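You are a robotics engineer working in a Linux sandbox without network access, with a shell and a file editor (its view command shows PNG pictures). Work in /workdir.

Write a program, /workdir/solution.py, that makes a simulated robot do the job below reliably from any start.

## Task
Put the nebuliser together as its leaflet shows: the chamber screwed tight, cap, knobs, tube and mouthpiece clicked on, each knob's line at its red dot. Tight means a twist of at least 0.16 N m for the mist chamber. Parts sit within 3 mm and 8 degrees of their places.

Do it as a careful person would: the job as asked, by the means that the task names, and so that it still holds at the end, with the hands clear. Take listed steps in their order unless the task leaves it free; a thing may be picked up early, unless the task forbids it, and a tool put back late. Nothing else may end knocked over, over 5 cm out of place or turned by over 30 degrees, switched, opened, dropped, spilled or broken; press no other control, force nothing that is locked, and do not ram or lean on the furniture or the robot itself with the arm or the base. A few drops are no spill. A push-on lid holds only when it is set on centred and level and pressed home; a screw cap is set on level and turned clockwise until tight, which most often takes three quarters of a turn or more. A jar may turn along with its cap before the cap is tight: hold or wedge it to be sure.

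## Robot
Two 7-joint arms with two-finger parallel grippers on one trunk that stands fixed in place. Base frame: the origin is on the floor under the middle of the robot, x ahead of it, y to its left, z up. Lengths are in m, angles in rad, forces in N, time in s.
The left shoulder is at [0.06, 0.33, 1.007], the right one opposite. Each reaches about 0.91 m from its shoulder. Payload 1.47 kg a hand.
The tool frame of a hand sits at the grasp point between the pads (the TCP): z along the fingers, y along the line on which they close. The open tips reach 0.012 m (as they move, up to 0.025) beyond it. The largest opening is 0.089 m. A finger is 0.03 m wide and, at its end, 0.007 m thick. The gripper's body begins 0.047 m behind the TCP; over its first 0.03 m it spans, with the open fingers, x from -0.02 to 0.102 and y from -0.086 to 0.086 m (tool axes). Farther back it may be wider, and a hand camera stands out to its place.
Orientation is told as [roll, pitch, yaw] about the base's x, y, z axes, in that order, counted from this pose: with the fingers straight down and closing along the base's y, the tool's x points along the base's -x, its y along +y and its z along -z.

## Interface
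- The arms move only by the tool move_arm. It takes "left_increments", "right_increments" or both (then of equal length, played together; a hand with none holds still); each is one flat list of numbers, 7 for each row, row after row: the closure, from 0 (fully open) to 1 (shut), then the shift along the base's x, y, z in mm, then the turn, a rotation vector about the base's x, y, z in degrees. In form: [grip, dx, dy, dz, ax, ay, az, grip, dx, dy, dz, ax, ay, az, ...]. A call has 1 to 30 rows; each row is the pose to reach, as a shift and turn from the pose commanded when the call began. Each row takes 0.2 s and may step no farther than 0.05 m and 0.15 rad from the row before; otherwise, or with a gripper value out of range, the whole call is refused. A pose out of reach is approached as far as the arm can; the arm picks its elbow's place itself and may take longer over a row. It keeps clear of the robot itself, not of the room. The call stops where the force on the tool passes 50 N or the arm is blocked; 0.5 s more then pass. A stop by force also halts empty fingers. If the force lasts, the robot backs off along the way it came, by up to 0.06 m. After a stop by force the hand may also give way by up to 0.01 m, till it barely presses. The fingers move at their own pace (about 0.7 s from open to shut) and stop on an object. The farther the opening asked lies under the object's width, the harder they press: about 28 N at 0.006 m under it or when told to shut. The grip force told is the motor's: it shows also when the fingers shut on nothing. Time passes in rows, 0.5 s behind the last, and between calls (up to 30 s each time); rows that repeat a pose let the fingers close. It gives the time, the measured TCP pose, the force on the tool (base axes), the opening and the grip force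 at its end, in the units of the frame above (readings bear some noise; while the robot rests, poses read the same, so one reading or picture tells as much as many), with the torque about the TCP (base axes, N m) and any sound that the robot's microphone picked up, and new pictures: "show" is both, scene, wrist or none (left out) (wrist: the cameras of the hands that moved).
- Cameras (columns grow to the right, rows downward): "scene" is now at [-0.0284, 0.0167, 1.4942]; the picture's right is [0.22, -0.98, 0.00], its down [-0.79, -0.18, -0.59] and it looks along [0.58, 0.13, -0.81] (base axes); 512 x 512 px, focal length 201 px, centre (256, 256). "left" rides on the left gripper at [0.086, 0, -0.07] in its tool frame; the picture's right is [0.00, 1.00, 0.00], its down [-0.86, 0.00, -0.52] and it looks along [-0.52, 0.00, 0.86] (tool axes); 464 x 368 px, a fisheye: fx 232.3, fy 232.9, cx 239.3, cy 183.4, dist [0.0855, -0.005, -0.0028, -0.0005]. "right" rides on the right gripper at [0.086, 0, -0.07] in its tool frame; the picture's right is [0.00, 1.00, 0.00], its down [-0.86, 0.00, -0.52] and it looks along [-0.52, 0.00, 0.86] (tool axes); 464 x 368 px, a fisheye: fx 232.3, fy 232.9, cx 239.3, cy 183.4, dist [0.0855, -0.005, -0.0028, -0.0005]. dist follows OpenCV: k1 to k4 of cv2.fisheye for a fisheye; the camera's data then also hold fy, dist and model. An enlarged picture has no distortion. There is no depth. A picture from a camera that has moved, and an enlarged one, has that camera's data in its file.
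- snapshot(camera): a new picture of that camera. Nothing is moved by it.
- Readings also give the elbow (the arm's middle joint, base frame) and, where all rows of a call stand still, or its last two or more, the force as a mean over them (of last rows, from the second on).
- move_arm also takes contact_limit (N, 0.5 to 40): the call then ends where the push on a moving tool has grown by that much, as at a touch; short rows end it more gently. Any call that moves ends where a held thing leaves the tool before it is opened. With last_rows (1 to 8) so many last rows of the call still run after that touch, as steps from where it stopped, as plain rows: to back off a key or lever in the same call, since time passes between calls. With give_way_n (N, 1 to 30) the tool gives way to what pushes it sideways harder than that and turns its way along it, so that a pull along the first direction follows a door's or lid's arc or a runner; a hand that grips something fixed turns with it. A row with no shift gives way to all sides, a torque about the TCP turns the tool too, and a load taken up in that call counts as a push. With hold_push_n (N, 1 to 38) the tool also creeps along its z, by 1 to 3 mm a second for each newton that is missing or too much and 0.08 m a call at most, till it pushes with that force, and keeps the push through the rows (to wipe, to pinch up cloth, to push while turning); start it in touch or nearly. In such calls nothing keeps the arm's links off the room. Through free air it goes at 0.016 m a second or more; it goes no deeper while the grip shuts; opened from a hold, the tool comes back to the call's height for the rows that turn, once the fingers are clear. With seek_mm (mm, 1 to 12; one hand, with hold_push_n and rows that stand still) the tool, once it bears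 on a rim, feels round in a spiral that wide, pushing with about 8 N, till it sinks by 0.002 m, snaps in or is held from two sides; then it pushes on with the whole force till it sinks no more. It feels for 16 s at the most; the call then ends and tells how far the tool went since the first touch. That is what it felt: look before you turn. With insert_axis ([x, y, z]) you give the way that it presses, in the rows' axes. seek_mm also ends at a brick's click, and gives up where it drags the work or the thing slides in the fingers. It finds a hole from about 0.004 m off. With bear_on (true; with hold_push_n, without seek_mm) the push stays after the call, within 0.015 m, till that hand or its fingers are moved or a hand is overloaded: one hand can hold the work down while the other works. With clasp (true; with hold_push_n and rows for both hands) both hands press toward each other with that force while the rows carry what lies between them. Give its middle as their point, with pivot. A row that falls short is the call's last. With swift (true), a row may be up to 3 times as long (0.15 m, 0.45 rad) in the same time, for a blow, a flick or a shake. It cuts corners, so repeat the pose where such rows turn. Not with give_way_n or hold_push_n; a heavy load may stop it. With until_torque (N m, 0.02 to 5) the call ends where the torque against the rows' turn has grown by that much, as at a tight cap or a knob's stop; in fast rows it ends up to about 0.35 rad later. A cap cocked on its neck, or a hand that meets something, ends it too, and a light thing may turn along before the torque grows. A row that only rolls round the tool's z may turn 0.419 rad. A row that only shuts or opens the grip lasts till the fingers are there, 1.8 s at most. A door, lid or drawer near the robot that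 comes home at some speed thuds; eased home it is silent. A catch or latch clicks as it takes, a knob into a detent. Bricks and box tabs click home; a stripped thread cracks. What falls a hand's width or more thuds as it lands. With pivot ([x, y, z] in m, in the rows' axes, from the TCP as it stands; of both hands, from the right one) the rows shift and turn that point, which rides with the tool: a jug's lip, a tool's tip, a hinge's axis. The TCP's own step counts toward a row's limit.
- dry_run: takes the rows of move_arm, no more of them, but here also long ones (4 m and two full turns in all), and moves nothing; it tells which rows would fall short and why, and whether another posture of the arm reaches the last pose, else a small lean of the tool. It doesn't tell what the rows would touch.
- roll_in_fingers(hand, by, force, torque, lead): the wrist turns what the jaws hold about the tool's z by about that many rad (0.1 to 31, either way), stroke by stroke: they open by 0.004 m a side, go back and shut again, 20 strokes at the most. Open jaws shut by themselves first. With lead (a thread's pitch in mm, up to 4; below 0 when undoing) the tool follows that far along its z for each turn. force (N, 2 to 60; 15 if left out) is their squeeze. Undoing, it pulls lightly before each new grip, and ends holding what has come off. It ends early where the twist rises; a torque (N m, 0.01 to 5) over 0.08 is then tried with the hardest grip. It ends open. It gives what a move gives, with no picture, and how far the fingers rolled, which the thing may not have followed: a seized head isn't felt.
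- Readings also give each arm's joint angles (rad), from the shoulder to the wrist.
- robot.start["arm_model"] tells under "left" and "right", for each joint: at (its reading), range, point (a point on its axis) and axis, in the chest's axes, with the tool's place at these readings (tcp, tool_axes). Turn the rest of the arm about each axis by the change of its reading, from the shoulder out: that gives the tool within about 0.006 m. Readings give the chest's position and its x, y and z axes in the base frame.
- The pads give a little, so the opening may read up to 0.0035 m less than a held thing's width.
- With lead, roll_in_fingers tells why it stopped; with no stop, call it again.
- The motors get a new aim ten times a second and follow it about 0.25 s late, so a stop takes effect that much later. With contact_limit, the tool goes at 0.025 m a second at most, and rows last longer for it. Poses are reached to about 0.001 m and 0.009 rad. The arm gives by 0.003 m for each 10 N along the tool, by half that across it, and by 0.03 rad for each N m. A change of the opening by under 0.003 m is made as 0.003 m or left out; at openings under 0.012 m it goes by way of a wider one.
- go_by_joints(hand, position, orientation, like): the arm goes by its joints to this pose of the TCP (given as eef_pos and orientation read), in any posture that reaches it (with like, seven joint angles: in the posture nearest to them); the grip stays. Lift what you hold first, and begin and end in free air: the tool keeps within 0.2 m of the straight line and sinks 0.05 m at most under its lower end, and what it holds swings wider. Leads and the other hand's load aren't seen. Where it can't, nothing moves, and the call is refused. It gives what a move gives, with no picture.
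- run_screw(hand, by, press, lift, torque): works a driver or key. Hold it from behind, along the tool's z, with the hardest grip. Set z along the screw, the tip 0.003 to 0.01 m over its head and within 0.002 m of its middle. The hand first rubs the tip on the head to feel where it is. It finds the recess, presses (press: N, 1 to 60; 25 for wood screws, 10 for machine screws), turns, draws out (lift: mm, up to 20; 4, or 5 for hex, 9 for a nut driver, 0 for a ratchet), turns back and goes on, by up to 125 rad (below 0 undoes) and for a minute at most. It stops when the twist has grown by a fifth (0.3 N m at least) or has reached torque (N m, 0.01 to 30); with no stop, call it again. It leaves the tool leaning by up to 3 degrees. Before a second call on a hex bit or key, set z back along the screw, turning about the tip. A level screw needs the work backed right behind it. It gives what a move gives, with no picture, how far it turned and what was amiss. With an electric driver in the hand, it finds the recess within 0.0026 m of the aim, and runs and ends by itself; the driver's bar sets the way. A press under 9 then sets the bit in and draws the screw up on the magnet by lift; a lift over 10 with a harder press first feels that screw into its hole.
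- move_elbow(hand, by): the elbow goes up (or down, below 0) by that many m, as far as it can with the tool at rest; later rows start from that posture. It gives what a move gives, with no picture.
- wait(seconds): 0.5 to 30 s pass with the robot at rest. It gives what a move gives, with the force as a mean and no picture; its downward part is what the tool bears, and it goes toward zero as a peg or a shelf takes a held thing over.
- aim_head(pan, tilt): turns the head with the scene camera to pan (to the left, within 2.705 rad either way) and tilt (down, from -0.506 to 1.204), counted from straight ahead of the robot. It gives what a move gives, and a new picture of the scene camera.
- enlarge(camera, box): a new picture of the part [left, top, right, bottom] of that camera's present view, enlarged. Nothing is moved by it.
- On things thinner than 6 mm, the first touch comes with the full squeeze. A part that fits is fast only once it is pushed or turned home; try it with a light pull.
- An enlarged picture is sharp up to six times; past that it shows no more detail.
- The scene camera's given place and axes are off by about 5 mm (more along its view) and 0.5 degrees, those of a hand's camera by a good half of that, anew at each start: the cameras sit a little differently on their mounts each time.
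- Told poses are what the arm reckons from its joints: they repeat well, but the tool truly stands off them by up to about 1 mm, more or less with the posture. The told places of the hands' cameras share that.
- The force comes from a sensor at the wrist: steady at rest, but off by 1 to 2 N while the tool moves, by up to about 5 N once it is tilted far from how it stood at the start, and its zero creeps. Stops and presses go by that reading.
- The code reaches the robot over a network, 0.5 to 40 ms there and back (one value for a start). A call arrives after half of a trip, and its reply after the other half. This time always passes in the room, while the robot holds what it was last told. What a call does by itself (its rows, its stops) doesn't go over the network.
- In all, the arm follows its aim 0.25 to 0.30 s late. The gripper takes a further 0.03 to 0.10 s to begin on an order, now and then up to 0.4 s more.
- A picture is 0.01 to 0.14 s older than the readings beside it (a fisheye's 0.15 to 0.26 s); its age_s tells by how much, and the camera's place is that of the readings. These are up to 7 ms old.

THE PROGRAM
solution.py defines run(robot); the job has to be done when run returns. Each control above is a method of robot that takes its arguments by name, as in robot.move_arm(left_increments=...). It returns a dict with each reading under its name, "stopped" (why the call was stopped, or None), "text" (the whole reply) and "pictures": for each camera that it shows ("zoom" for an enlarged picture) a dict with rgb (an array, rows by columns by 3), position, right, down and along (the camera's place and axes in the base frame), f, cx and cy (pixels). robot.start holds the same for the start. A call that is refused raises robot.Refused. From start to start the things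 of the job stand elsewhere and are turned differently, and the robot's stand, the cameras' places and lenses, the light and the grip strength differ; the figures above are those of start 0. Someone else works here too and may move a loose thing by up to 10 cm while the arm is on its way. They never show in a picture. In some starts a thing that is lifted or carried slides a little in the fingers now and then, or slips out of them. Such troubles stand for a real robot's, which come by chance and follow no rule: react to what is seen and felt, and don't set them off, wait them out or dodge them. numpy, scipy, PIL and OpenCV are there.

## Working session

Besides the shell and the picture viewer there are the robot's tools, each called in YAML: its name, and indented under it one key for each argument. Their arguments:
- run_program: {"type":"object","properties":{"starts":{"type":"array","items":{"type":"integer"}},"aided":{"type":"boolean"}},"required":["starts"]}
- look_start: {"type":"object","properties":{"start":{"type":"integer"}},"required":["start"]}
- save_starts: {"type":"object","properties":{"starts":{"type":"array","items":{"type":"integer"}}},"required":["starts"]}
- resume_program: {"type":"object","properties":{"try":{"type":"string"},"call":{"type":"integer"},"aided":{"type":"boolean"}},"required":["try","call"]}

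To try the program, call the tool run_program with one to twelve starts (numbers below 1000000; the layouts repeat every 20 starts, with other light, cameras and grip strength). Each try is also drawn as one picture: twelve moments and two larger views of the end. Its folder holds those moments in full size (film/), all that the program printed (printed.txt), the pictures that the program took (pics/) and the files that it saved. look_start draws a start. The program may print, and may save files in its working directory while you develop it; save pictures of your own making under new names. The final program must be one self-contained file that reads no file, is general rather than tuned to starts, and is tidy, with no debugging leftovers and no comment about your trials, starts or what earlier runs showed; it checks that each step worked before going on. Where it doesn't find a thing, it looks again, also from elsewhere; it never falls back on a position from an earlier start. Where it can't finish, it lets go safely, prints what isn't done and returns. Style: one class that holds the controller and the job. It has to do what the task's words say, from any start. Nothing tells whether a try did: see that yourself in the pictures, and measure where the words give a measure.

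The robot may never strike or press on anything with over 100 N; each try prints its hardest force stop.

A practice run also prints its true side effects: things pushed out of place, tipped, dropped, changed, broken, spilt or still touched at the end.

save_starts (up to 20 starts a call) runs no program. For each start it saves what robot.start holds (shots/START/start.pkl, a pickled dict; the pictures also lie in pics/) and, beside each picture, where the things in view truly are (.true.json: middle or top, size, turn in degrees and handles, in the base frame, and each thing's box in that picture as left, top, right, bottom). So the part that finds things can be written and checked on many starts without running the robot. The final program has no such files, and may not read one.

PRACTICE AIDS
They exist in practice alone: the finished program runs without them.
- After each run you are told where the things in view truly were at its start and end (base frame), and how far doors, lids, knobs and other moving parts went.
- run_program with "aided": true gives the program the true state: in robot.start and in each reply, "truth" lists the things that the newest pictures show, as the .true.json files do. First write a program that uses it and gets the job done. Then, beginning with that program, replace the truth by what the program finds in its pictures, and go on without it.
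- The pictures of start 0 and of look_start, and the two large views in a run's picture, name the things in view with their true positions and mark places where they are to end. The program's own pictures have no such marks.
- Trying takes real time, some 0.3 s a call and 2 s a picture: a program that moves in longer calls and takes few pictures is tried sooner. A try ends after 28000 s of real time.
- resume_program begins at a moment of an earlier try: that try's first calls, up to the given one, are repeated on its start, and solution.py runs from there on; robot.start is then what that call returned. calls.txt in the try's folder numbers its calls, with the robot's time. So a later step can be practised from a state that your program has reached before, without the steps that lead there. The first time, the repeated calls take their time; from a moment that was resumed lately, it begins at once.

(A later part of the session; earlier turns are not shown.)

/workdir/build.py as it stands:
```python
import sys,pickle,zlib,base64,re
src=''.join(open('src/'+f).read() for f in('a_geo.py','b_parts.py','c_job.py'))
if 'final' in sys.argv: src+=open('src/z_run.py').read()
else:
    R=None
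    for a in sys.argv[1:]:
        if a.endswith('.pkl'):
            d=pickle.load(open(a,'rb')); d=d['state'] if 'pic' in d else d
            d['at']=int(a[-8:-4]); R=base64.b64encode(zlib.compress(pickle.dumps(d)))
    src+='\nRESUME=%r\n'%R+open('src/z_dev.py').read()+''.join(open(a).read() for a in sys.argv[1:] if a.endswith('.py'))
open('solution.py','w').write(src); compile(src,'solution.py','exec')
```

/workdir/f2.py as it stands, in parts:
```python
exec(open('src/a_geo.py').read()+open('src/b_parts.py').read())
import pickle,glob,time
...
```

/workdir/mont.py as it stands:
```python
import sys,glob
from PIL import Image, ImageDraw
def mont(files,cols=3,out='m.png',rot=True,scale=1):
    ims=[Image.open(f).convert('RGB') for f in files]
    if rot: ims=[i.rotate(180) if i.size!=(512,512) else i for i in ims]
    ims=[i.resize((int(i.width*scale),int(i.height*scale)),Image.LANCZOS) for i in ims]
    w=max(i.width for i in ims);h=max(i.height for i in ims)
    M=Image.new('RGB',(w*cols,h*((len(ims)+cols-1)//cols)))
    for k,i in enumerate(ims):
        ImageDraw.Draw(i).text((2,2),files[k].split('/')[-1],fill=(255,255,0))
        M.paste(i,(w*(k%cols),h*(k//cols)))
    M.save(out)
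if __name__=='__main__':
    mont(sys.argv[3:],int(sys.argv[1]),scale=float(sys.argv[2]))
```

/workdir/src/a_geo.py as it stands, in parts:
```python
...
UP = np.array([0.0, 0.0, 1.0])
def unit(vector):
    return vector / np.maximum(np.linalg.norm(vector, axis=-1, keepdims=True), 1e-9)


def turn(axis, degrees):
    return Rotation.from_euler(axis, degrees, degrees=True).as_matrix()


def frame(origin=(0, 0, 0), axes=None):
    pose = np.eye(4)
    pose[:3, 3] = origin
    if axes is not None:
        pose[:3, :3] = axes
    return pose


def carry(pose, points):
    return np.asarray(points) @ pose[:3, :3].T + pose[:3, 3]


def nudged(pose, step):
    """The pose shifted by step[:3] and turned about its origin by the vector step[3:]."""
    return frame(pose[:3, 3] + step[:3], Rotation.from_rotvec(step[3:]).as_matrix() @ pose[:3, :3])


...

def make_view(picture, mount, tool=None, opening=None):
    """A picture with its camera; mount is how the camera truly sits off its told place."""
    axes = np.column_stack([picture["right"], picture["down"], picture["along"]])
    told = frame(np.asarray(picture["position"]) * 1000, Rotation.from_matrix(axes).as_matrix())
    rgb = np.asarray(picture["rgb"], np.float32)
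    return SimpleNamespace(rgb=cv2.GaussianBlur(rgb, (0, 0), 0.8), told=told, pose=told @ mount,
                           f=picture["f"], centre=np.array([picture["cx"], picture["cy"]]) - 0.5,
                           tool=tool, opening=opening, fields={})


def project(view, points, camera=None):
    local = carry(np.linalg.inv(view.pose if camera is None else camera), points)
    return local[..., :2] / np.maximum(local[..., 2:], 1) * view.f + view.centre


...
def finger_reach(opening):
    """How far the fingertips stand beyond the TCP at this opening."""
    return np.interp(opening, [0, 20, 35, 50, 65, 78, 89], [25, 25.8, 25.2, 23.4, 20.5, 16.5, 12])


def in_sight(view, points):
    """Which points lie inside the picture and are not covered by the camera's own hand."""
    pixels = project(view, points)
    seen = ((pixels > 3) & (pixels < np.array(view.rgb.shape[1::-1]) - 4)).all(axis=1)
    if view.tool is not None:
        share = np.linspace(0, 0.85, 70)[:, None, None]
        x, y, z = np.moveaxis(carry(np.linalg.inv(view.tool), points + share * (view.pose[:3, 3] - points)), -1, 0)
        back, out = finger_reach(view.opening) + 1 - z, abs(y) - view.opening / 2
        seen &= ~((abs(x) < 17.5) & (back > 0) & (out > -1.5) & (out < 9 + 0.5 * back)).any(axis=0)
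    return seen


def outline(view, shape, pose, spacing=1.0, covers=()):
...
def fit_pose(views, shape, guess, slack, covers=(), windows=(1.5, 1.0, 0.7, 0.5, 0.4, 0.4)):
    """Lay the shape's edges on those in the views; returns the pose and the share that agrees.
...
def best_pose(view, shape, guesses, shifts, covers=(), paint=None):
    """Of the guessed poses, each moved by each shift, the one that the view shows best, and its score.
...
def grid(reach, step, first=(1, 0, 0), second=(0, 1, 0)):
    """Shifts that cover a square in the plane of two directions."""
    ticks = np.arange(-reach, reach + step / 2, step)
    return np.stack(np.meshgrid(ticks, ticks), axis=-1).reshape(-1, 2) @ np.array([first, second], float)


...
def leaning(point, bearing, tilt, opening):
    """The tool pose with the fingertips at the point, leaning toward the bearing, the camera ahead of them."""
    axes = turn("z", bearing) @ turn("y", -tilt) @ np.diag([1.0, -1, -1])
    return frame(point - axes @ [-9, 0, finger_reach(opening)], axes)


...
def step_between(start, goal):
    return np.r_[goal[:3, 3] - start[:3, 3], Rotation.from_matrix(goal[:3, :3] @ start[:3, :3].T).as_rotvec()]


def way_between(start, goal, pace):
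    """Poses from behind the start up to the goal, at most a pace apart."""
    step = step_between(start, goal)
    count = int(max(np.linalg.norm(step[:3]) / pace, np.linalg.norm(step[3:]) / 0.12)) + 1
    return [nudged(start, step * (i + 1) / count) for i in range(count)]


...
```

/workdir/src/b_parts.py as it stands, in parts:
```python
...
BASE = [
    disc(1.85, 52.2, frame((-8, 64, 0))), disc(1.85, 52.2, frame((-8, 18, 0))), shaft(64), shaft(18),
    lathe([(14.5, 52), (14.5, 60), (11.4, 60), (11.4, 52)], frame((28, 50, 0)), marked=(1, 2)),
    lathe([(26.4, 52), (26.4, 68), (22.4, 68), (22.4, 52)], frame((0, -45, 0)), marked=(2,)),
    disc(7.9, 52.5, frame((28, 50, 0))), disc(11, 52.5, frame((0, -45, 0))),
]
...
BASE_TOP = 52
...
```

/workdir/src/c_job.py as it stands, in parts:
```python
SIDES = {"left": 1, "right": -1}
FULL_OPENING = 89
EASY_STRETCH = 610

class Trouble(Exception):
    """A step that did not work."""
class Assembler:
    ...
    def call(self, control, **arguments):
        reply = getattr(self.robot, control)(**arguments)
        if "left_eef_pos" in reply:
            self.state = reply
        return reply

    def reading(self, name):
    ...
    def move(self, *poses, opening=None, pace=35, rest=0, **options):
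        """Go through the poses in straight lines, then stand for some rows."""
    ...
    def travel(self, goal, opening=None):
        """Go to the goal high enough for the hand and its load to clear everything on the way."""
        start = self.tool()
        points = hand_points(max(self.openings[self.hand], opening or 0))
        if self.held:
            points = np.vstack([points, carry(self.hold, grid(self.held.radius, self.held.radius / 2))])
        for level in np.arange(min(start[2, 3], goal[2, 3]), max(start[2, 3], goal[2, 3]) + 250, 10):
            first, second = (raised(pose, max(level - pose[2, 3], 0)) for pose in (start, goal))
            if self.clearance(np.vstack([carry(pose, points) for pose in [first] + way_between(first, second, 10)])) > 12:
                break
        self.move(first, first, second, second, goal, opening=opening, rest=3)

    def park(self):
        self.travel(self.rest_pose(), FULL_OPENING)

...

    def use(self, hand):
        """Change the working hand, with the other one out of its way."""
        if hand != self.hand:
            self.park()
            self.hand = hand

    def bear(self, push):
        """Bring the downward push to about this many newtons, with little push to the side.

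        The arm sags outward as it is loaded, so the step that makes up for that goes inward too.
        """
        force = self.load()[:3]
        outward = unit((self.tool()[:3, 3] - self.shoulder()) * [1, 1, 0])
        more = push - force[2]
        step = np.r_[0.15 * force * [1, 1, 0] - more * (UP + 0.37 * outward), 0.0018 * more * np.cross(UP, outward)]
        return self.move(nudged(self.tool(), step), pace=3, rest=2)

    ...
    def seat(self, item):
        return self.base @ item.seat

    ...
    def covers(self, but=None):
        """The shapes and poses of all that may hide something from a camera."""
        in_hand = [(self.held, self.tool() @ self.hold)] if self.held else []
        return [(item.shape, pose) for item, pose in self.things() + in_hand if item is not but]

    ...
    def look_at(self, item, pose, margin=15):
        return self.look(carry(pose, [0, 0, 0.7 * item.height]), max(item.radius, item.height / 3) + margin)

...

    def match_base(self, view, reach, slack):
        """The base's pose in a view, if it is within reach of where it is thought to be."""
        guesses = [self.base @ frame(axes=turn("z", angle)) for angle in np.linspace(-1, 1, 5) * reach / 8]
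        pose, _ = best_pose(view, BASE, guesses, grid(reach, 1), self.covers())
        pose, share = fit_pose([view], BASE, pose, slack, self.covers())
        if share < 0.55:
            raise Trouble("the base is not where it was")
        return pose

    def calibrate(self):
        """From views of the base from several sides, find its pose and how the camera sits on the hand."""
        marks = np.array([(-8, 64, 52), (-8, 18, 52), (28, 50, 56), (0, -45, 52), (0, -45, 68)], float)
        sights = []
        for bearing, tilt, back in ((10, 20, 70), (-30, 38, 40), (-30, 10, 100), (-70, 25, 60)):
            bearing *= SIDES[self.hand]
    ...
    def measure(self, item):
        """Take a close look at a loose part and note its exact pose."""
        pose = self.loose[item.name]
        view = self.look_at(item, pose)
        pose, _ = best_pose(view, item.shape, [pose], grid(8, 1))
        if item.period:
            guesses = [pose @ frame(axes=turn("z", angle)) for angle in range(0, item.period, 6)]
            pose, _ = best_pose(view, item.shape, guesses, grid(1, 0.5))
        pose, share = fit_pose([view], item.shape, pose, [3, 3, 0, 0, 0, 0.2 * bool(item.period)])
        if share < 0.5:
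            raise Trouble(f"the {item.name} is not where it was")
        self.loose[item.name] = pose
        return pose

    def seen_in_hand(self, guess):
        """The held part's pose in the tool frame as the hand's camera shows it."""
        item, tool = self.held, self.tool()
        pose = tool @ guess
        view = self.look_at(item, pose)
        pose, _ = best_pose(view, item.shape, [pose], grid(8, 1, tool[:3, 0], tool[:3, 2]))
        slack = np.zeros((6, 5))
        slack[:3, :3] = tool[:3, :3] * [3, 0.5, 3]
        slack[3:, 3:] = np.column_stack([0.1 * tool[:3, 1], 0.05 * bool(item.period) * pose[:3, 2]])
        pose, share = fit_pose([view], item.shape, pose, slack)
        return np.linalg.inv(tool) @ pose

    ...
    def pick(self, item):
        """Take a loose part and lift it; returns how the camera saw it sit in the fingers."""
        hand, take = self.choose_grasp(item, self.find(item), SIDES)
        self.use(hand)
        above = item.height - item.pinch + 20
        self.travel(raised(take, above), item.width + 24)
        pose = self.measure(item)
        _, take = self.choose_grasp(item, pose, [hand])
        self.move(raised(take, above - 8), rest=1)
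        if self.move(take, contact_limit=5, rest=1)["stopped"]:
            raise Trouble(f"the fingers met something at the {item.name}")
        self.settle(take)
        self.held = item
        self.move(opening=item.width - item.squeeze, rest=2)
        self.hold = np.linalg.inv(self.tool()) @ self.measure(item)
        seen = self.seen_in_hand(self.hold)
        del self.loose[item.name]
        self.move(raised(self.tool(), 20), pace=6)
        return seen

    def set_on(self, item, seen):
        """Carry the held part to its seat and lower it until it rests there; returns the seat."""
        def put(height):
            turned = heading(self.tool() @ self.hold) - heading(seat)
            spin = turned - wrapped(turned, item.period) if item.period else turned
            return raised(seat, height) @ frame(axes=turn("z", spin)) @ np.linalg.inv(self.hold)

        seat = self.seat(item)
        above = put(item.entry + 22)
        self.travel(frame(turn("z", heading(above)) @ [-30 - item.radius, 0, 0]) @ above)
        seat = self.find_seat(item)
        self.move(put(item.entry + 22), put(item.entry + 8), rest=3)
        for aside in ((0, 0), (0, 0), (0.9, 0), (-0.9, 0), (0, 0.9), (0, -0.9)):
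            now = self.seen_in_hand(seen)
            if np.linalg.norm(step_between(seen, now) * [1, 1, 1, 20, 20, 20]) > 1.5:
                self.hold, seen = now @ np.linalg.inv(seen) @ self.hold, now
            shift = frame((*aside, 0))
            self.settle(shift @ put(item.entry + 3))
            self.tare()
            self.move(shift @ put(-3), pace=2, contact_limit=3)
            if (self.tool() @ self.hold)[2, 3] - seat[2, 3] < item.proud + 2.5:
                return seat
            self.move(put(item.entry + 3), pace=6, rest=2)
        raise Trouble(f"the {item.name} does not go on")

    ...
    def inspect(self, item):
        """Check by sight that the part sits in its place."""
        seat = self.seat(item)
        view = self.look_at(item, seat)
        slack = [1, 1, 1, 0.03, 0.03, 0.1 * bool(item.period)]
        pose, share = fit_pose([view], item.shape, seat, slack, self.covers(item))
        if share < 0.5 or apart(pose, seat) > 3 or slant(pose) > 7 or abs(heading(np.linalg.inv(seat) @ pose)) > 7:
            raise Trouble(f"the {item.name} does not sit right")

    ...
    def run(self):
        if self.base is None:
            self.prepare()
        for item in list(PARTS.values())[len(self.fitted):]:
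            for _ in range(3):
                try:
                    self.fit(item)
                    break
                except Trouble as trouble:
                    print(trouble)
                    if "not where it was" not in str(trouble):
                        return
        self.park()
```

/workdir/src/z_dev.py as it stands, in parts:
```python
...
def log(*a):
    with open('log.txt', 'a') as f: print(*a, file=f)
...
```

```bash
cd /workdir && cat > ed.py <<'E'
def sub(f,*pairs):
    s=open(f).read()
    for a,b in zip(pairs[::2],pairs[1::2]):
        assert s.count(a)==1,(s.count(a),a)
        s=s.replace(a,b)
    open(f,'w').write(s)
def method(f,name,new,indent='    '):
    import re
    s=open(f).read()
    m=re.search(r'^%sdef %s\(.*?(?=^%s(def |# |class )|^[A-Za-z#]|\Z)'%(indent,name,indent),s,re.S|re.M)
    tail=re.search(r'\n*\Z',m.group(0)).group(0)
    open(f,'w').write(s[:m.start()]+(new.strip('\n')+tail if new else '')+s[m.end():])
A,B,C,Z='src/a_geo.py','src/b_parts.py','src/c_job.py','src/z_dev.py'
E
python3 - <<'E'
from ed import *
sub(A,"def make_view(picture, mount, tool=None, opening=None):","def make_view(picture, mount, hands=()):","tool=tool, opening=opening, fields={})","hands=hands, fields={})")
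method(A,'in_sight','''
def in_sight(view, points):
    """Which points lie inside the picture and are not covered by a finger."""
    pixels = project(view, points)
    seen = ((pixels > 3) & (pixels < np.array(view.rgb.shape[1::-1]) - 4)).all(axis=1)
    rays = points + np.arange(0, 100, 2.0)[:, None, None] * unit(view.pose[:3, 3] - points)
    for tool, opening in view.hands:
        x, y, z = np.moveaxis(carry(np.linalg.inv(tool), rays), -1, 0)
        back, out = finger_reach(opening) + 1 - z, abs(y) - opening / 2
        seen &= ~((abs(x) < 17.5) & (back > 0) & (out > -1.5) & (out < 9 + 0.5 * back)).any(axis=0)
    return seen
''','')
method(C,'reading','''
    def reading(self, name, hand=None):
        return np.array(self.state[f"{hand or self.hand}_{name}"], float)
''')
method(C,'tool','''
    def tool(self, hand=None):
        axes = Rotation.from_euler("xyz", self.reading("orientation", hand)).as_matrix() @ np.diag([-1.0, 1, -1])
        return frame(self.reading("eef_pos", hand) * 1000, axes)
''')
method(C,'settle','''
    def settle(self, pose, within=0.4):
        """Correct the tool's place until the fingertips are where the pose has them."""
        for _ in range(4):
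            error = carry(pose, [0, 0, 30]) - carry(self.tool(), [0, 0, 30])
            if np.linalg.norm(error * [1, 1, 0.3]) < within:
                return
            self.move(frame(0.8 * error) @ self.tool(), rest=1)
        if np.linalg.norm(error) > 3:
            raise Trouble(f"the {self.hand} hand does not get to its place")
''')
method(C,'use','''
    def use(self, hand):
        """Change the working hand, with the other one out of its way."""
        if hand != self.hand:
            self.park()
            self.hand = hand
            self.park()

    def watch(self, site, bearing):
        """Bring the idle hand to where its camera sees, from the side, what the other holds at the site."""
        self.hand = OTHER[self.hand]
        bearing += 90 * SIDES[self.hand]
        self.travel(leaning(site + turn("z", bearing) @ [190, 0, 70], bearing, -22, FULL_OPENING))
        self.hand = OTHER[self.hand]
''')
method(C,'look','''
    def look(self, point, radius, hand=None):
        """An enlarged view of the surroundings of a point from a hand's camera."""
        hand = hand or self.hand
        place, lens = self.lenses[hand]
        local = carry(np.linalg.inv(self.tool(hand) @ place), point)
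        matrix = np.array([[lens["f"], 0, lens["cx"]], [0, lens["fy"], lens["cy"]], [0, 0, 1]])
        pixel = cv2.fisheye.distortPoints((local[:2] / local[2]).reshape(1, 1, 2), matrix, np.array(lens["dist"]))
        size = int(np.clip(2 * radius * lens["f"] / np.linalg.norm(local), 78, 330))
        corner = np.clip(pixel[0, 0] - size / 2, 0, np.array(lens["rgb"].shape[1::-1]) - size).astype(int)
        reply = self.call("enlarge", camera=hand, box=[*corner.tolist(), *(corner + size).tolist()])
        return make_view(reply["pictures"]["zoom"], self.mounts[hand],
                         [(self.tool(), self.reading("grip_width") * 1000)])
''')
method(C,'seen_in_hand','''
    def seen_in_hand(self, guess, tilts=0.0):
        """The held part's pose in the tool frame as the hand's camera shows it."""
        item, tool = self.held, self.tool()
        pose = tool @ guess
        view = self.look_at(item, pose)
        ray = unit(pose[:3, 3] - view.pose[:3, 3])
        pose, _ = best_pose(view, item.shape, [pose], grid(3, 0.5, tool[:3, 1], np.cross(ray, tool[:3, 1])))
        slack = np.zeros((6, 5))
        slack[:3, :3] = tool[:3, :3] * [1, 0.5, 1]
        slack[3:, 3:] = np.column_stack([tilts * tool[:3, 1], 0.05 * bool(item.period) * pose[:3, 2]])
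        pose, share = fit_pose([view], item.shape, pose, slack)
        return np.linalg.inv(tool) @ pose

    def seen_from_side(self):
        """The held part's pose in the tool frame as the idle hand's camera shows it."""
        item, tool = self.held, self.tool()
        pose = tool @ self.hold
        pivot = carry(pose, [0, 0, item.pinch])
        view = self.look(carry(pose, [0, 0, item.height / 2]), item.height / 2 + 25, OTHER[self.hand])
        guesses = [nudged(frame(pivot), np.r_[0, 0, 0, angle * tool[:3, 1]]) @ frame(-pivot) @ pose
                   for angle in np.linspace(-0.5, 0.5, 21)]
        pose, _ = best_pose(view, item.shape, guesses, grid(9, 0.75, tool[:3, 0], tool[:3, 2]), self.covers(item))
        slack = np.zeros((6, 3))
        slack[:3, :2], slack[3:, 2] = 3 * tool[:3, [0, 2]], 0.1 * tool[:3, 1]
        pose, share = fit_pose([view], item.shape, pose, slack, self.covers(item))
        return np.linalg.inv(tool) @ pose
''')
method(C,'match_base','''
    def match_base(self, view, reach, slack):
        """The base's pose in a view, if it is within reach of where it is thought to be."""
        pose = self.base
        ray = unit(carry(pose, [0, 0, BASE_TOP]) - view.pose[:3, 3])
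        depths = np.linspace(-1.5, 1.5, 7) * slack[2] if slack[2] else [0]
        for shifts, step in ((grid(reach, 1.2), reach / 16), (np.vstack([grid(3, 0.75) + d * ray for d in depths]), 0.7)):
            guesses = [pose @ frame(axes=turn("z", step * k)) for k in range(-2, 3)]
            pose, _ = best_pose(view, BASE, guesses, shifts, self.covers())
        pose, share = fit_pose([view], BASE, pose, slack, self.covers())
        if share < 0.5:
            raise Trouble("the base is not where it was")
        return pose
''')
sub(C,'FULL_OPENING = 89\n','OTHER = {"left": "right", "right": "left"}\nFULL_OPENING = 89\n',
"0.15 * force * [1, 1, 0] - more * (UP + 0.37 * outward)","0.15 * force * [1, 1, 0] - more * (UP + 0.32 * outward)",
"""        start = self.tool()
        points = hand""","""        start = self.tool()
        if len(way_between(start, goal, 3)) == 1 and opening in (None, self.openings[self.hand]):
            return
        points = hand""",
"""        if share < 0.5:
            raise Trouble(f"the {item.name} is not where""","""        if share < 0.35:
            raise Trouble(f"the {item.name} is not where""",
"if share < 0.5 or apart","if share < 0.3 or apart",
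"""        self.use(hand)
        above =""","""        self.use(hand)
        self.watch(self.seat(item)[:3, 3], -25 * SIDES[hand])
        above =""",
"""            now = self.seen_in_hand(seen)
            if np.linalg.norm(step_between(seen, now) * [1, 1, 1, 20, 20, 20]) > 1.5:
                self.hold, seen = now @ np.linalg.inv(seen) @ self.hold, now
""","""            side = self.seen_from_side()
            slid = np.linalg.norm(step_between(self.hold, side) * [1, 1, 1, 60, 60, 60]) > 4
            now = self.seen_in_hand(side if slid else seen)
            if slid or np.linalg.norm(step_between(seen, now)) > 2:
                self.hold, seen = now @ np.linalg.inv(seen) @ self.hold, now
""",
'if "not where it was" not in str(trouble):','if self.held or not ("not where it was" in str(trouble) or "fingers" in str(trouble)):')
sub(Z,"        return r\n    def dump","""        if s.held and r.get('truth') is not None and s.held.name in s.T:
            t = s.T[s.held.name]; log('      held', s.n, 't%.1f' % s.state['t'], 'off', np.round(np.array(t['centre']) * 1000 - carry(s.tool() @ s.hold, [0, 0, s.held.height / 2]), 1) if s.hold is not None else '', 'tilt', t['tilt'], 'yaw', t['yaw'] + 90, 'seen' if s.held.name in [x['name'] for x in r['truth']] else 'stale')
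        return r
    def dump""")
E
python3 build.py
```

```text
(no output)
```

run_program:
  starts: [0,1,2,3,4,6,7,8,9,10]
  aided: true

```text
start 0: the program ran to its end; ended at 556 s after 367 calls; force stops 0; side effects: neb chamber is still touched; picture: runs/012_start0/film.png
truly, at the start (base frame, m): nebuliser base middle [0.679, 0.019, 0.785], turned -90.0 degrees; cup holder ring middle [0.585, 0.169, 0.758], turned -90.0 degrees; medicine cup middle [0.586, 0.254, 0.766], turned -90.0 degrees; green baffle middle [0.67, 0.169, 0.773], turned -90.0 degrees; air filter middle [0.668, -0.131, 0.761], turned -90.0 degrees; mist chamber middle [0.691, 0.253, 0.791], turned -90.0 degrees; ribbed tube middle [0.755, 0.173, 0.782], turned -90.0 degrees; mouthpiece middle [0.748, -0.132, 0.775], turned -90.0 degrees; filter cap middle [0.668, -0.201, 0.763], turned -90.0 degrees; mist knob middle [0.588, -0.131, 0.759], turned -90.0 degrees; timer knob middle [0.588, -0.201, 0.759], turned -90.0 degrees; plaster pack middle [0.565, 0.42, 0.748], turned -87.0 degrees; folded green t-shirt middle [0.661, -0.425, 0.771], turned -89.0 degrees; folded green t-shirt middle [0.66, -0.434, 0.75], turned -91.0 degrees; nebuliser parts board middle [0.669, 0.019, 0.751], turned -90.0 degrees; gauze pack middle [0.64, 0.415, 0.748], turned -94.0 degrees
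truly, at the end (base frame, m): nebuliser base middle [0.679, 0.018, 0.785], turned -91.0 degrees; cup holder ring middle [0.679, -0.027, 0.821], turned -90.0 degrees; medicine cup middle [0.679, -0.028, 0.822], turned -94.0 degrees; green baffle middle [0.679, -0.028, 0.832], turned -90.0 degrees; air filter middle [0.707, 0.069, 0.813], turned -91.0 degrees; mist chamber middle [0.679, -0.027, 0.843], turned -91.0 degrees; ribbed tube middle [0.755, 0.173, 0.782], turned -90.0 degrees; mouthpiece middle [0.748, -0.132, 0.775], turned -90.0 degrees; filter cap middle [0.707, 0.068, 0.816], turned -90.0 degrees; mist knob middle [0.654, 0.083, 0.812], turned -90.0 degrees; timer knob middle [0.653, 0.037, 0.812], turned -93.0 degrees; nebuliser parts board middle [0.669, 0.018, 0.751], turned -90.0 degrees; folded green t-shirt middle [0.661, -0.425, 0.771], turned -89.0 degrees; folded green t-shirt middle [0.66, -0.434, 0.75], turned -91.0 degrees; nebuliser leaflet middle [0.996, 0.136, 0.873], turned -89.0 degrees; green t-shirt middle [0.964, -0.289, 0.777], its own corners (two of the hem, then the upper outer ends) [[0.884, -0.289, 0.742], [0.958, -0.278, 0.741], [1.013, -0.383, 0.741], [0.91, -0.207, 0.741]], the middle of its top edge [1.048, -0.303, 0.745], 19% lying open
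the medicine cup is not where it was
the mist chamber jams before it is down
END t 556.5 calls 367 fitted 7

start 1: the program ran to its end; ended at 297 s after 214 calls; force stops 0; side effects: neb knob1 is still touched; picture: runs/012_start1/film.png
truly, at the start (base frame, m): nebuliser base middle [0.684, 0.032, 0.785], turned -91.0 degrees; cup holder ring middle [0.59, 0.183, 0.758], turned -91.0 degrees; medicine cup middle [0.591, 0.268, 0.766], turned -91.0 degrees; green baffle middle [0.675, 0.182, 0.773], turned -91.0 degrees; air filter middle [0.672, -0.118, 0.761], turned -91.0 degrees; mist chamber middle [0.696, 0.267, 0.791], turned -91.0 degrees; ribbed tube middle [0.76, 0.186, 0.782], turned -91.0 degrees; mouthpiece middle [0.752, -0.118, 0.775], turned -91.0 degrees; filter cap middle [0.672, -0.188, 0.763], turned -91.0 degrees; mist knob middle [0.592, -0.117, 0.759], turned -91.0 degrees; timer knob middle [0.592, -0.187, 0.759], turned -91.0 degrees; plaster pack middle [0.565, 0.42, 0.748], turned -87.0 degrees; nebuliser parts board middle [0.674, 0.032, 0.751], turned -91.0 degrees; folded green t-shirt middle [0.661, -0.425, 0.771], turned -89.0 degrees; gauze pack middle [0.64, 0.415, 0.748], turned -94.0 degrees; folded green t-shirt middle [0.66, -0.434, 0.75], turned -91.0 degrees
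truly, at the end (base frame, m): nebuliser base middle [0.684, 0.032, 0.785], turned -91.0 degrees; cup holder ring middle [0.59, 0.183, 0.758], turned -91.0 degrees; medicine cup middle [0.591, 0.268, 0.766], turned -91.0 degrees; green baffle middle [0.675, 0.182, 0.773], turned -91.0 degrees; air filter middle [0.713, 0.082, 0.813], turned -89.0 degrees; mist chamber middle [0.696, 0.267, 0.791], turned -91.0 degrees; ribbed tube middle [0.76, 0.186, 0.782], turned -91.0 degrees; mouthpiece middle [0.752, -0.118, 0.775], turned -91.0 degrees; filter cap middle [0.712, 0.082, 0.816], turned -90.0 degrees; mist knob middle [0.659, 0.096, 0.812], turned -91.0 degrees; timer knob middle [0.65, 0.045, 0.826], turned -68.0 degrees; nebuliser parts board middle [0.674, 0.032, 0.751], turned -91.0 degrees; plaster pack middle [0.565, 0.42, 0.748], turned -87.0 degrees; gauze pack middle [0.64, 0.415, 0.748], turned -94.0 degrees; ointment pack middle [0.715, 0.42, 0.748], turned -88.0 degrees; nebuliser leaflet middle [1.011, 0.156, 0.873], turned -95.0 degrees
the air filter is not in the fingers
the air filter is not in the fingers
the right hand does not get to its place
END t 296.9 calls 214 fitted 3

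start 2: the program ran to its end; ended at 177 s after 123 calls; force stops 0; side effects: none; picture: runs/012_start2/film.png
truly, at the start (base frame, m): nebuliser base middle [0.69, 0.02, 0.785], turned -90.0 degrees; cup holder ring middle [0.595, 0.17, 0.758], turned -90.0 degrees; medicine cup middle [0.595, 0.255, 0.766], turned -90.0 degrees; green baffle middle [0.68, 0.17, 0.773], turned -90.0 degrees; air filter middle [0.68, -0.13, 0.761], turned -90.0 degrees; mist chamber middle [0.7, 0.255, 0.791], turned -90.0 degrees; ribbed tube middle [0.765, 0.175, 0.782], turned -90.0 degrees; mouthpiece middle [0.76, -0.13, 0.775], turned -90.0 degrees; filter cap middle [0.68, -0.2, 0.763], turned -90.0 degrees; mist knob middle [0.6, -0.13, 0.759], turned -90.0 degrees; timer knob middle [0.6, -0.2, 0.759], turned -90.0 degrees; plaster pack middle [0.565, 0.42, 0.748], turned -87.0 degrees; nebuliser parts board middle [0.68, 0.02, 0.751], turned -90.0 degrees
truly, at the end (base frame, m): nebuliser base middle [0.69, 0.02, 0.785], turned -90.0 degrees; cup holder ring middle [0.595, 0.17, 0.758], turned -90.0 degrees; medicine cup middle [0.595, 0.255, 0.766], turned -90.0 degrees; green baffle middle [0.68, 0.17, 0.773], turned -90.0 degrees; air filter middle [0.718, 0.069, 0.813], turned -91.0 degrees; mist chamber middle [0.7, 0.255, 0.791], turned -90.0 degrees; ribbed tube middle [0.765, 0.175, 0.782], turned -90.0 degrees; mouthpiece middle [0.76, -0.13, 0.775], turned -90.0 degrees; filter cap middle [0.718, 0.07, 0.816], turned -90.0 degrees; mist knob middle [0.6, -0.13, 0.759], turned -90.0 degrees; timer knob middle [0.6, -0.2, 0.759], turned -90.0 degrees; nebuliser parts board middle [0.68, 0.02, 0.751], turned -90.0 degrees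; gauze pack middle [0.64, 0.415, 0.748], turned -94.0 degrees; plaster pack middle [0.565, 0.42, 0.748], turned -87.0 degrees; ointment pack middle [0.715, 0.42, 0.748], turned -88.0 degrees; nebuliser leaflet middle [0.962, 0.127, 0.873], turned -88.0 degrees
the filter cap does not sit right
END t 177.4 calls 123 fitted 1

start 3: the program ran to its end; ended at 268 s after 147 calls; force stops 0; side effects: neb knob0 is still touched; picture: runs/012_start3/film.png
truly, at the start (base frame, m): nebuliser base middle [0.696, 0.025, 0.785], turned -87.0 degrees; cup holder ring middle [0.593, 0.17, 0.758], turned -87.0 degrees; medicine cup middle [0.589, 0.255, 0.766], turned -87.0 degrees; green baffle middle [0.678, 0.175, 0.773], turned -87.0 degrees; air filter middle [0.694, -0.125, 0.761], turned -87.0 degrees; mist chamber middle [0.694, 0.261, 0.791], turned -87.0 degrees; ribbed tube middle [0.763, 0.184, 0.782], turned -87.0 degrees; mouthpiece middle [0.773, -0.121, 0.775], turned -87.0 degrees; filter cap middle [0.697, -0.195, 0.763], turned -87.0 degrees; mist knob middle [0.614, -0.129, 0.759], turned -87.0 degrees; timer knob middle [0.617, -0.199, 0.759], turned -87.0 degrees; plaster pack middle [0.565, 0.42, 0.748], turned -87.0 degrees; gauze pack middle [0.64, 0.415, 0.748], turned -94.0 degrees; ointment pack middle [0.715, 0.42, 0.748], turned -88.0 degrees
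truly, at the end (base frame, m): nebuliser base middle [0.698, 0.027, 0.785], turned -85.0 degrees; cup holder ring middle [0.593, 0.17, 0.758], turned -87.0 degrees; medicine cup middle [0.589, 0.255, 0.766], turned -87.0 degrees; green baffle middle [0.678, 0.175, 0.773], turned -87.0 degrees; air filter middle [0.695, -0.018, 0.813], turned 96.0 degrees; mist chamber middle [0.694, 0.261, 0.791], turned -87.0 degrees; ribbed tube middle [0.763, 0.184, 0.782], turned -87.0 degrees; mouthpiece middle [0.773, -0.121, 0.775], turned -87.0 degrees; filter cap middle [0.722, 0.079, 0.816], turned -87.0 degrees; mist knob middle [0.676, 0.077, 0.837], turned -69.0 degrees; nebuliser parts board middle [0.686, 0.025, 0.751], turned -87.0 degrees; plaster pack middle [0.565, 0.42, 0.748], turned -87.0 degrees; gauze pack middle [0.64, 0.415, 0.748], turned -94.0 degrees; ointment pack middle [0.715, 0.42, 0.748], turned -88.0 degrees; wipe pack middle [0.79, 0.415, 0.748], turned -92.0 degrees; nebuliser leaflet middle [1.0, 0.105, 0.873], turned -92.0 degrees
the air filter is not in the fingers
the air filter is not where it was
the air filter is not where it was
the right hand does not get to its place
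END t 267.8 calls 147 fitted 1

start 4: the program ran to its end; ended at 100 s after 67 calls; force stops 0; side effects: neb filter is still touched; picture: runs/012_start4/film.png
truly, at the start (base frame, m): nebuliser base middle [0.694, 0.04, 0.785], turned -88.0 degrees; cup holder ring middle [0.594, 0.187, 0.758], turned -88.0 degrees; medicine cup middle [0.591, 0.272, 0.766], turned -88.0 degrees; green baffle middle [0.679, 0.19, 0.773], turned -88.0 degrees; air filter middle [0.688, -0.11, 0.761], turned -88.0 degrees; mist chamber middle [0.696, 0.275, 0.791], turned -88.0 degrees; ribbed tube middle [0.764, 0.197, 0.782], turned -88.0 degrees; mouthpiece middle [0.768, -0.108, 0.775], turned -88.0 degrees; filter cap middle [0.69, -0.18, 0.763], turned -88.0 degrees; mist knob middle [0.608, -0.113, 0.759], turned -88.0 degrees; timer knob middle [0.61, -0.183, 0.759], turned -88.0 degrees; plaster pack middle [0.565, 0.42, 0.748], turned -87.0 degrees; nebuliser parts board middle [0.684, 0.04, 0.751], turned -88.0 degrees; gauze pack middle [0.64, 0.415, 0.748], turned -94.0 degrees; folded green t-shirt middle [0.661, -0.425, 0.771], turned -89.0 degrees
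truly, at the end (base frame, m): nebuliser base middle [0.694, 0.04, 0.785], turned -88.0 degrees; cup holder ring middle [0.594, 0.187, 0.758], turned -88.0 degrees; medicine cup middle [0.591, 0.272, 0.766], turned -88.0 degrees; green baffle middle [0.679, 0.19, 0.773], turned -88.0 degrees; air filter middle [0.73, 0.075, 0.859], turned -83.0 degrees; mist chamber middle [0.696, 0.275, 0.791], turned -88.0 degrees; ribbed tube middle [0.764, 0.197, 0.782], turned -88.0 degrees; mouthpiece middle [0.768, -0.108, 0.775], turned -88.0 degrees; filter cap middle [0.69, -0.18, 0.763], turned -88.0 degrees; mist knob middle [0.608, -0.113, 0.759], turned -88.0 degrees; timer knob middle [0.61, -0.183, 0.759], turned -88.0 degrees; nebuliser parts board middle [0.684, 0.04, 0.751], turned -88.0 degrees; gauze pack middle [0.64, 0.415, 0.748], turned -94.0 degrees; plaster pack middle [0.565, 0.42, 0.748], turned -87.0 degrees; ointment pack middle [0.715, 0.42, 0.748], turned -88.0 degrees; wipe pack middle [0.79, 0.415, 0.748], turned -92.0 degrees
the right hand does not get to its place
END t 100.1 calls 67 fitted 0

start 6: the program ran to its end; ended at 100 s after 67 calls; force stops 0; side effects: neb filter is still touched; dispensing board is still touched; picture: runs/012_start6/film.png
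truly, at the start (base frame, m): nebuliser base middle [0.685, 0.03, 0.785], turned -92.0 degrees; cup holder ring middle [0.595, 0.184, 0.758], turned -92.0 degrees; medicine cup middle [0.598, 0.269, 0.766], turned -92.0 degrees; green baffle middle [0.68, 0.181, 0.773], turned -92.0 degrees; air filter middle [0.67, -0.119, 0.761], turned -92.0 degrees; mist chamber middle [0.703, 0.265, 0.791], turned -92.0 degrees; ribbed tube middle [0.765, 0.183, 0.782], turned -92.0 degrees; mouthpiece middle [0.749, -0.122, 0.775], turned -92.0 degrees; filter cap middle [0.667, -0.189, 0.763], turned -92.0 degrees; mist knob middle [0.59, -0.116, 0.759], turned -92.0 degrees; timer knob middle [0.587, -0.186, 0.759], turned -92.0 degrees; plaster pack middle [0.565, 0.42, 0.748], turned -87.0 degrees
truly, at the end (base frame, m): nebuliser base middle [0.685, 0.03, 0.785], turned -92.0 degrees; cup holder ring middle [0.595, 0.184, 0.758], turned -92.0 degrees; medicine cup middle [0.598, 0.269, 0.766], turned -92.0 degrees; green baffle middle [0.68, 0.181, 0.773], turned -92.0 degrees; air filter middle [0.716, 0.067, 0.841], turned -74.0 degrees; mist chamber middle [0.703, 0.265, 0.791], turned -92.0 degrees; ribbed tube middle [0.765, 0.183, 0.782], turned -92.0 degrees; mouthpiece middle [0.75, -0.122, 0.775], turned -92.0 degrees; filter cap middle [0.667, -0.189, 0.763], turned -92.0 degrees; mist knob middle [0.59, -0.116, 0.759], turned -92.0 degrees; timer knob middle [0.587, -0.186, 0.759], turned -92.0 degrees; nebuliser parts board middle [0.675, 0.031, 0.751], turned -92.0 degrees; gauze pack middle [0.64, 0.415, 0.748], turned -94.0 degrees; plaster pack middle [0.565, 0.42, 0.748], turned -87.0 degrees; ointment pack middle [0.715, 0.42, 0.748], turned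 -88.0 degrees; wipe pack middle [0.79, 0.415, 0.748], turned -92.0 degrees
the right hand does not get to its place
END t 99.6 calls 67 fitted 0

start 7: the program ran to its end; ended at 211 s after 142 calls; force stops 0; side effects: neb knob1 is still touched; picture: runs/012_start7/film.png
truly, at the start (base frame, m): nebuliser base middle [0.69, 0.02, 0.785], turned -90.0 degrees; cup holder ring middle [0.595, 0.17, 0.758], turned -90.0 degrees; medicine cup middle [0.595, 0.255, 0.766], turned -90.0 degrees; green baffle middle [0.68, 0.17, 0.773], turned -90.0 degrees; air filter middle [0.68, -0.13, 0.761], turned -90.0 degrees; mist chamber middle [0.7, 0.255, 0.791], turned -90.0 degrees; ribbed tube middle [0.765, 0.175, 0.782], turned -90.0 degrees; mouthpiece middle [0.76, -0.13, 0.775], turned -90.0 degrees; filter cap middle [0.68, -0.2, 0.763], turned -90.0 degrees; mist knob middle [0.6, -0.13, 0.759], turned -90.0 degrees; timer knob middle [0.6, -0.2, 0.759], turned -90.0 degrees; plaster pack middle [0.565, 0.42, 0.748], turned -87.0 degrees; folded green t-shirt middle [0.661, -0.425, 0.771], turned -89.0 degrees; nebuliser parts board middle [0.68, 0.02, 0.751], turned -90.0 degrees; folded green t-shirt middle [0.66, -0.434, 0.75], turned -91.0 degrees
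truly, at the end (base frame, m): nebuliser base middle [0.69, 0.02, 0.785], turned -90.0 degrees; cup holder ring middle [0.595, 0.17, 0.758], turned -90.0 degrees; medicine cup middle [0.595, 0.255, 0.766], turned -90.0 degrees; green baffle middle [0.68, 0.17, 0.773], turned -90.0 degrees; air filter middle [0.718, 0.069, 0.813], turned -90.0 degrees; mist chamber middle [0.7, 0.255, 0.791], turned -90.0 degrees; ribbed tube middle [0.765, 0.175, 0.782], turned -90.0 degrees; mouthpiece middle [0.76, -0.13, 0.775], turned -90.0 degrees; filter cap middle [0.718, 0.07, 0.816], turned -90.0 degrees; mist knob middle [0.664, 0.084, 0.812], turned -89.0 degrees; timer knob middle [0.662, 0.037, 0.823], turned -90.0 degrees; nebuliser parts board middle [0.68, 0.02, 0.751], turned -90.0 degrees; plaster pack middle [0.565, 0.42, 0.748], turned -87.0 degrees; gauze pack middle [0.64, 0.415, 0.748], turned -94.0 degrees; ointment pack middle [0.715, 0.42, 0.748], turned -88.0 degrees; wipe pack middle [0.79, 0.415, 0.748], turned -92.0 degrees
the right hand does not get to its place
END t 211.1 calls 142 fitted 3

start 8: the program ran to its end; ended at 113 s after 53 calls; force stops 0; side effects: none; picture: runs/012_start8/film.png
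truly, at the start (base frame, m): nebuliser base middle [0.689, 0.024, 0.785], turned -88.0 degrees; cup holder ring middle [0.59, 0.172, 0.758], turned -88.0 degrees; medicine cup middle [0.588, 0.257, 0.766], turned -88.0 degrees; green baffle middle [0.675, 0.174, 0.773], turned -88.0 degrees; air filter middle [0.683, -0.126, 0.761], turned -88.0 degrees; mist chamber middle [0.693, 0.259, 0.791], turned -88.0 degrees; ribbed tube middle [0.76, 0.181, 0.782], turned -88.0 degrees; mouthpiece middle [0.763, -0.124, 0.775], turned -88.0 degrees; filter cap middle [0.685, -0.196, 0.763], turned -88.0 degrees; mist knob middle [0.603, -0.128, 0.759], turned -88.0 degrees; timer knob middle [0.605, -0.198, 0.759], turned -88.0 degrees; plaster pack middle [0.565, 0.42, 0.748], turned -87.0 degrees; nebuliser parts board middle [0.679, 0.024, 0.751], turned -88.0 degrees; folded green t-shirt middle [0.661, -0.425, 0.771], turned -89.0 degrees
truly, at the end (base frame, m): nebuliser base middle [0.689, 0.024, 0.785], turned -88.0 degrees; cup holder ring middle [0.59, 0.172, 0.758], turned -88.0 degrees; medicine cup middle [0.588, 0.257, 0.766], turned -88.0 degrees; green baffle middle [0.675, 0.174, 0.773], turned -88.0 degrees; air filter middle [0.681, -0.016, 0.813], turned -40.0 degrees; mist chamber middle [0.693, 0.259, 0.791], turned -88.0 degrees; ribbed tube middle [0.76, 0.181, 0.782], turned -88.0 degrees; mouthpiece middle [0.763, -0.124, 0.775], turned -88.0 degrees; filter cap middle [0.685, -0.196, 0.763], turned -88.0 degrees; mist knob middle [0.603, -0.128, 0.759], turned -88.0 degrees; timer knob middle [0.605, -0.198, 0.759], turned -88.0 degrees; nebuliser parts board middle [0.679, 0.024, 0.751], turned -88.0 degrees; folded green t-shirt middle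 [0.661, -0.425, 0.771], turned -89.0 degrees; folded green t-shirt middle [0.66, -0.434, 0.75], turned -91.0 degrees; nebuliser leaflet middle [1.015, 0.151, 0.873], turned -85.0 degrees; purple dish middle [0.87, -0.515, 0.751], turned -90.0 degrees
the air filter is not in the fingers
the air filter is not to be seen
END t 112.6 calls 53 fitted 0

start 9: the program ran to its end; ended at 99 s after 67 calls; force stops 0; side effects: neb filter is still touched; picture: runs/012_start9/film.png
truly, at the start (base frame, m): nebuliser base middle [0.683, 0.024, 0.785], turned -88.0 degrees; cup holder ring middle [0.584, 0.171, 0.758], turned -88.0 degrees; medicine cup middle [0.581, 0.256, 0.766], turned -88.0 degrees; green baffle middle [0.669, 0.174, 0.773], turned -88.0 degrees; air filter middle [0.677, -0.126, 0.761], turned -88.0 degrees; mist chamber middle [0.686, 0.259, 0.791], turned -88.0 degrees; ribbed tube middle [0.753, 0.181, 0.782], turned -88.0 degrees; mouthpiece middle [0.757, -0.124, 0.775], turned -88.0 degrees; filter cap middle [0.679, -0.196, 0.763], turned -88.0 degrees; mist knob middle [0.597, -0.128, 0.759], turned -88.0 degrees; timer knob middle [0.599, -0.198, 0.759], turned -88.0 degrees; plaster pack middle [0.565, 0.42, 0.748], turned -87.0 degrees; gauze pack middle [0.64, 0.415, 0.748], turned -94.0 degrees; folded green t-shirt middle [0.661, -0.425, 0.771], turned -89.0 degrees; ointment pack middle [0.715, 0.42, 0.748], turned -88.0 degrees
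truly, at the end (base frame, m): nebuliser base middle [0.683, 0.024, 0.785], turned -88.0 degrees; cup holder ring middle [0.584, 0.171, 0.758], turned -88.0 degrees; medicine cup middle [0.581, 0.256, 0.766], turned -88.0 degrees; green baffle middle [0.669, 0.174, 0.773], turned -88.0 degrees; air filter middle [0.716, 0.071, 0.844], turned -68.0 degrees; mist chamber middle [0.686, 0.259, 0.791], turned -88.0 degrees; ribbed tube middle [0.753, 0.181, 0.782], turned -88.0 degrees; mouthpiece middle [0.757, -0.124, 0.775], turned -88.0 degrees; filter cap middle [0.679, -0.196, 0.763], turned -88.0 degrees; mist knob middle [0.597, -0.128, 0.759], turned -88.0 degrees; nebuliser parts board middle [0.673, 0.024, 0.751], turned -88.0 degrees; gauze pack middle [0.64, 0.415, 0.748], turned -94.0 degrees; plaster pack middle [0.565, 0.42, 0.748], turned -87.0 degrees; ointment pack middle [0.715, 0.42, 0.748], turned -88.0 degrees; wipe pack middle [0.79, 0.415, 0.748], turned -92.0 degrees; nebuliser leaflet middle [0.994, 0.104, 0.873], turned -97.0 degrees
the right hand does not get to its place
END t 98.8 calls 67 fitted 0

start 10: the program ran to its end; ended at 106 s after 72 calls; force stops 0; side effects: neb filter is still touched; picture: runs/012_start10/film.png
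truly, at the start (base frame, m): nebuliser base middle [0.698, 0.036, 0.785], turned -88.0 degrees; cup holder ring middle [0.598, 0.183, 0.758], turned -88.0 degrees; medicine cup middle [0.595, 0.268, 0.766], turned -88.0 degrees; green baffle middle [0.683, 0.186, 0.773], turned -88.0 degrees; air filter middle [0.693, -0.114, 0.761], turned -88.0 degrees; mist chamber middle [0.7, 0.272, 0.791], turned -88.0 degrees; ribbed tube middle [0.768, 0.194, 0.782], turned -88.0 degrees; mouthpiece middle [0.773, -0.111, 0.775], turned -88.0 degrees; filter cap middle [0.695, -0.184, 0.763], turned -88.0 degrees; mist knob middle [0.613, -0.116, 0.759], turned -88.0 degrees; timer knob middle [0.615, -0.186, 0.759], turned -88.0 degrees; plaster pack middle [0.565, 0.42, 0.748], turned -87.0 degrees; folded green t-shirt middle [0.661, -0.425, 0.771], turned -89.0 degrees
truly, at the end (base frame, m): nebuliser base middle [0.699, 0.037, 0.785], turned -88.0 degrees; cup holder ring middle [0.599, 0.183, 0.758], turned -88.0 degrees; medicine cup middle [0.596, 0.268, 0.766], turned -88.0 degrees; green baffle middle [0.684, 0.186, 0.773], turned -88.0 degrees; air filter middle [0.725, 0.082, 0.842], turned -112.0 degrees; mist chamber middle [0.701, 0.272, 0.791], turned -88.0 degrees; ribbed tube middle [0.768, 0.194, 0.782], turned -88.0 degrees; mouthpiece middle [0.773, -0.111, 0.775], turned -88.0 degrees; filter cap middle [0.696, -0.183, 0.763], turned -88.0 degrees; mist knob middle [0.614, -0.116, 0.759], turned -88.0 degrees; timer knob middle [0.616, -0.186, 0.759], turned -88.0 degrees; nebuliser parts board middle [0.689, 0.036, 0.751], turned -88.0 degrees; gauze pack middle [0.64, 0.415, 0.748], turned -94.0 degrees; plaster pack middle [0.565, 0.42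, 0.748], turned -87.0 degrees; ointment pack middle [0.715, 0.42, 0.748], turned -88.0 degrees; wipe pack middle [0.79, 0.415, 0.748], turned -92.0 degrees
the right hand does not get to its place
END t 106.2 calls 72 fitted 0
```

```bash
cd /workdir; for s in 4 6 7; do echo == $s; grep "fit.*seen_" runs/012_start$s/log.txt | tail -n 6| sed 's/np.float64//; s/  */ /g' | cut -c1-200; done; grep -H "left the tool" runs/012_start*/log.txt | sed 's/  */ /g'| cut -c1-170; python3 mont.py 5 0.65 $(ls runs/012_start0/d*side.jpg | head -10) $(for s in 4 6 9 10; do ls runs/012_start$s/d*side.jpg | head -1; done) $(ls runs/012_start7/d*side.jpg | tail -1)
```

```text
== 4
 fit 49 seen_from_side air filter 0.30 [714.5 88.52 815.72] yaw -2.9 sl 27.1 step [ 0.62 0.33 -0.37 0.63 -1.18 0.01] ('TRUE', [0.72, 0.091], 0.808, 1.0, 14)
 fit 50 seen_in_hand air filter 0.48 [714.43 87.87 815.76] yaw -2.9 sl 27.1 step [-0.07 -0.65 0.04 0. 0. 0. ] ('TRUE', [0.721, 0.091], 0.808, 1.0, 14)
 fit 56 seen_from_side air filter 0.15 [713.54 88.39 816.17] yaw -5.9 sl 29.6 step [-0.49 -0.24 -0.16 -0.3 0.63 -0. ] ('TRUE', [0.721, 0.093], 0.805, 6.0, 46)
 fit 57 seen_in_hand air filter 0.30 [713.63 88.3 815.51] yaw -5.9 sl 29.6 step [ 0.1 -0.1 -0.66 0. 0. 0. ] ('TRUE', [0.721, 0.093], 0.805, 6.0, 46)
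 fit 62 seen_from_side air filter 0.35 [718.91 77.77 833.41] yaw -13.7 sl 44.9 step [ 0.91 0.39 -0.64 1.57 -3.5 0.08] ('TRUE', [0.729, 0.084], 0.821, 8.0, 55)
 fit 63 seen_in_hand air filter 0.53 [719.66 77.94 832.58] yaw -13.7 sl 44.9 step [ 0.75 0.17 -0.84 0. 0. 0. ] ('TRUE', [0.729, 0.084], 0.821, 8.0, 55)
== 6
 fit 47 seen_from_side air filter 0.28 [708.84 75.56 815.1 ] yaw -8.6 sl 28.8 step [ 0.27 0.14 -0.32 0.08 -0.15 0. ] ('TRUE', [0.715, 0.08], 0.806, 4.0, 36)
 fit 48 seen_in_hand air filter 0.77 [708.5 75.6 815.72] yaw -8.6 sl 28.8 step [-0.34 0.04 0.61 0. 0. 0. ] ('TRUE', [0.715, 0.08], 0.805, 4.0, 36)
 fit 55 seen_from_side air filter 0.33 [710.09 76.13 815.1 ] yaw -10.6 sl 26.7 step [ 0.85 0.39 -0.72 0.78 -1.7 0. ] ('TRUE', [0.717, 0.079], 0.806, 15.0, 71)
 fit 56 seen_in_hand air filter 0.20 [709.72 75.94 815.43] yaw -10.6 sl 26.7 step [-0.37 -0.19 0.34 0. 0. 0. ] ('TRUE', [0.717, 0.079], 0.806, 15.0, 71)
 fit 62 seen_from_side air filter 0.17 [706.1 70.84 824.36] yaw -20.5 sl 48.6 step [ 0.2 0.09 0.03 -0.18 0.42 -0.01] ('TRUE', [0.716, 0.075], 0.812, 17.0, 78)
 fit 63 seen_in_hand air filter 0.21 [706.14 70.82 824.24] yaw -20.5 sl 48.6 step [ 0.05 -0.01 -0.12 0. 0. 0. ] ('TRUE', [0.716, 0.075], 0.812, 17.0, 78)
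== 7
 fit 99 seen_in_hand mist knob 1.00 [ 598.86 -129.33 751.69] yaw -0.2 sl 0.0 step [ 0.2 0.08 0.43 -0. 0. -0. ] ('TRUE', [0.6, -0.13], 0.751, 0.0, 0)
 fit 104 seen_from_side mist knob 0.79 [663.31 85.06 821.7 ] yaw -0.3 sl 1.8 step [-0.82 -0.3 -0.18 -2.31 6.33 0. ] ('TRUE', [0.664, 0.084], 0.822, 0.0, 0)
 fit 105 seen_in_hand mist knob 1.00 [662.26 85. 822.67] yaw -0.3 sl 0.1 step [-0.16 -0.28 -0.02 -0. 0. 0. ] ('TRUE', [0.664, 0.084], 0.822, 0.0, 0)
 fit 132 seen_in_hand timer knob 0.96 [ 598.72 -198.67 751.68] yaw -0.3 sl 0.0 step [ 0.19 0.07 0.43 -0. -0. -0.09] ('TRUE', [0.6, -0.2], 0.751, 0.0, 0)
 fit 137 seen_from_side timer knob 0.00 [666.42 40.3 828.88] yaw -1.3 sl 19.9 step [0. 0. 0. 0. 0. 0.] ('TRUE', [0.663, 0.038], 0.823, 0.0, 0)
 fit 138 seen_in_hand timer knob 0.44 [665.8 38.95 826.88] yaw 2.1 sl 19.9 step [-0.36 -0.72 -2.19 -1.05 -0.39 3.08] ('TRUE', [0.663, 0.038], 0.823, 0.0, 0)
runs/012_start1/log.txt:33 t70 pick r [ 669.4 -120.3 790.1] yaw 29.7 sl 152.7 L [ 0.3 -0.3 0. 0.07] w 21.1 0 stopped in row 3 (right hand): the held thing left the tool; 
runs/012_start1/log.txt:44 t86 pick r [ 669.1 -120.7 789.9] yaw 30.2 sl 152.8 L [ 0. -0.3 -0.1 0.06] w 21.1 0 stopped in row 3 (right hand): the held thing left the tool;
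runs/012_start10/log.txt:65 t100 set_on r [707. 75.5 833.1] yaw 23.5 sl 97.3 L [ 1.9 -2.1 -0.7 -0.06] w 20.1 3 stopped in row 1 (right hand): the held thing left the tool
runs/012_start3/log.txt:37 t73 set_on/travel r [680.8 23.6 868.5] yaw 20.0 sl 153.2 L [-0.1 0.8 -0.4 -0.05] w 18.8 0 stopped in row 8 (right hand): the held thing left th
runs/012_start4/log.txt:48 t85 set_on r [705.7 84.3 846.8] yaw 28.6 sl 126.0 L [ 0.2 0.7 -1.1 -0.08] w 19.6 3 stopped in row 5 (right hand): the held thing left the tool;
runs/012_start8/log.txt:41 t77 set_on/travel r [674.9 22.8 867.3] yaw 20.2 sl 152.9 L [-0.2 -0.5 -0.2 0.02] w 17.9 0 stopped in row 8 (right hand): the held thing left th
```

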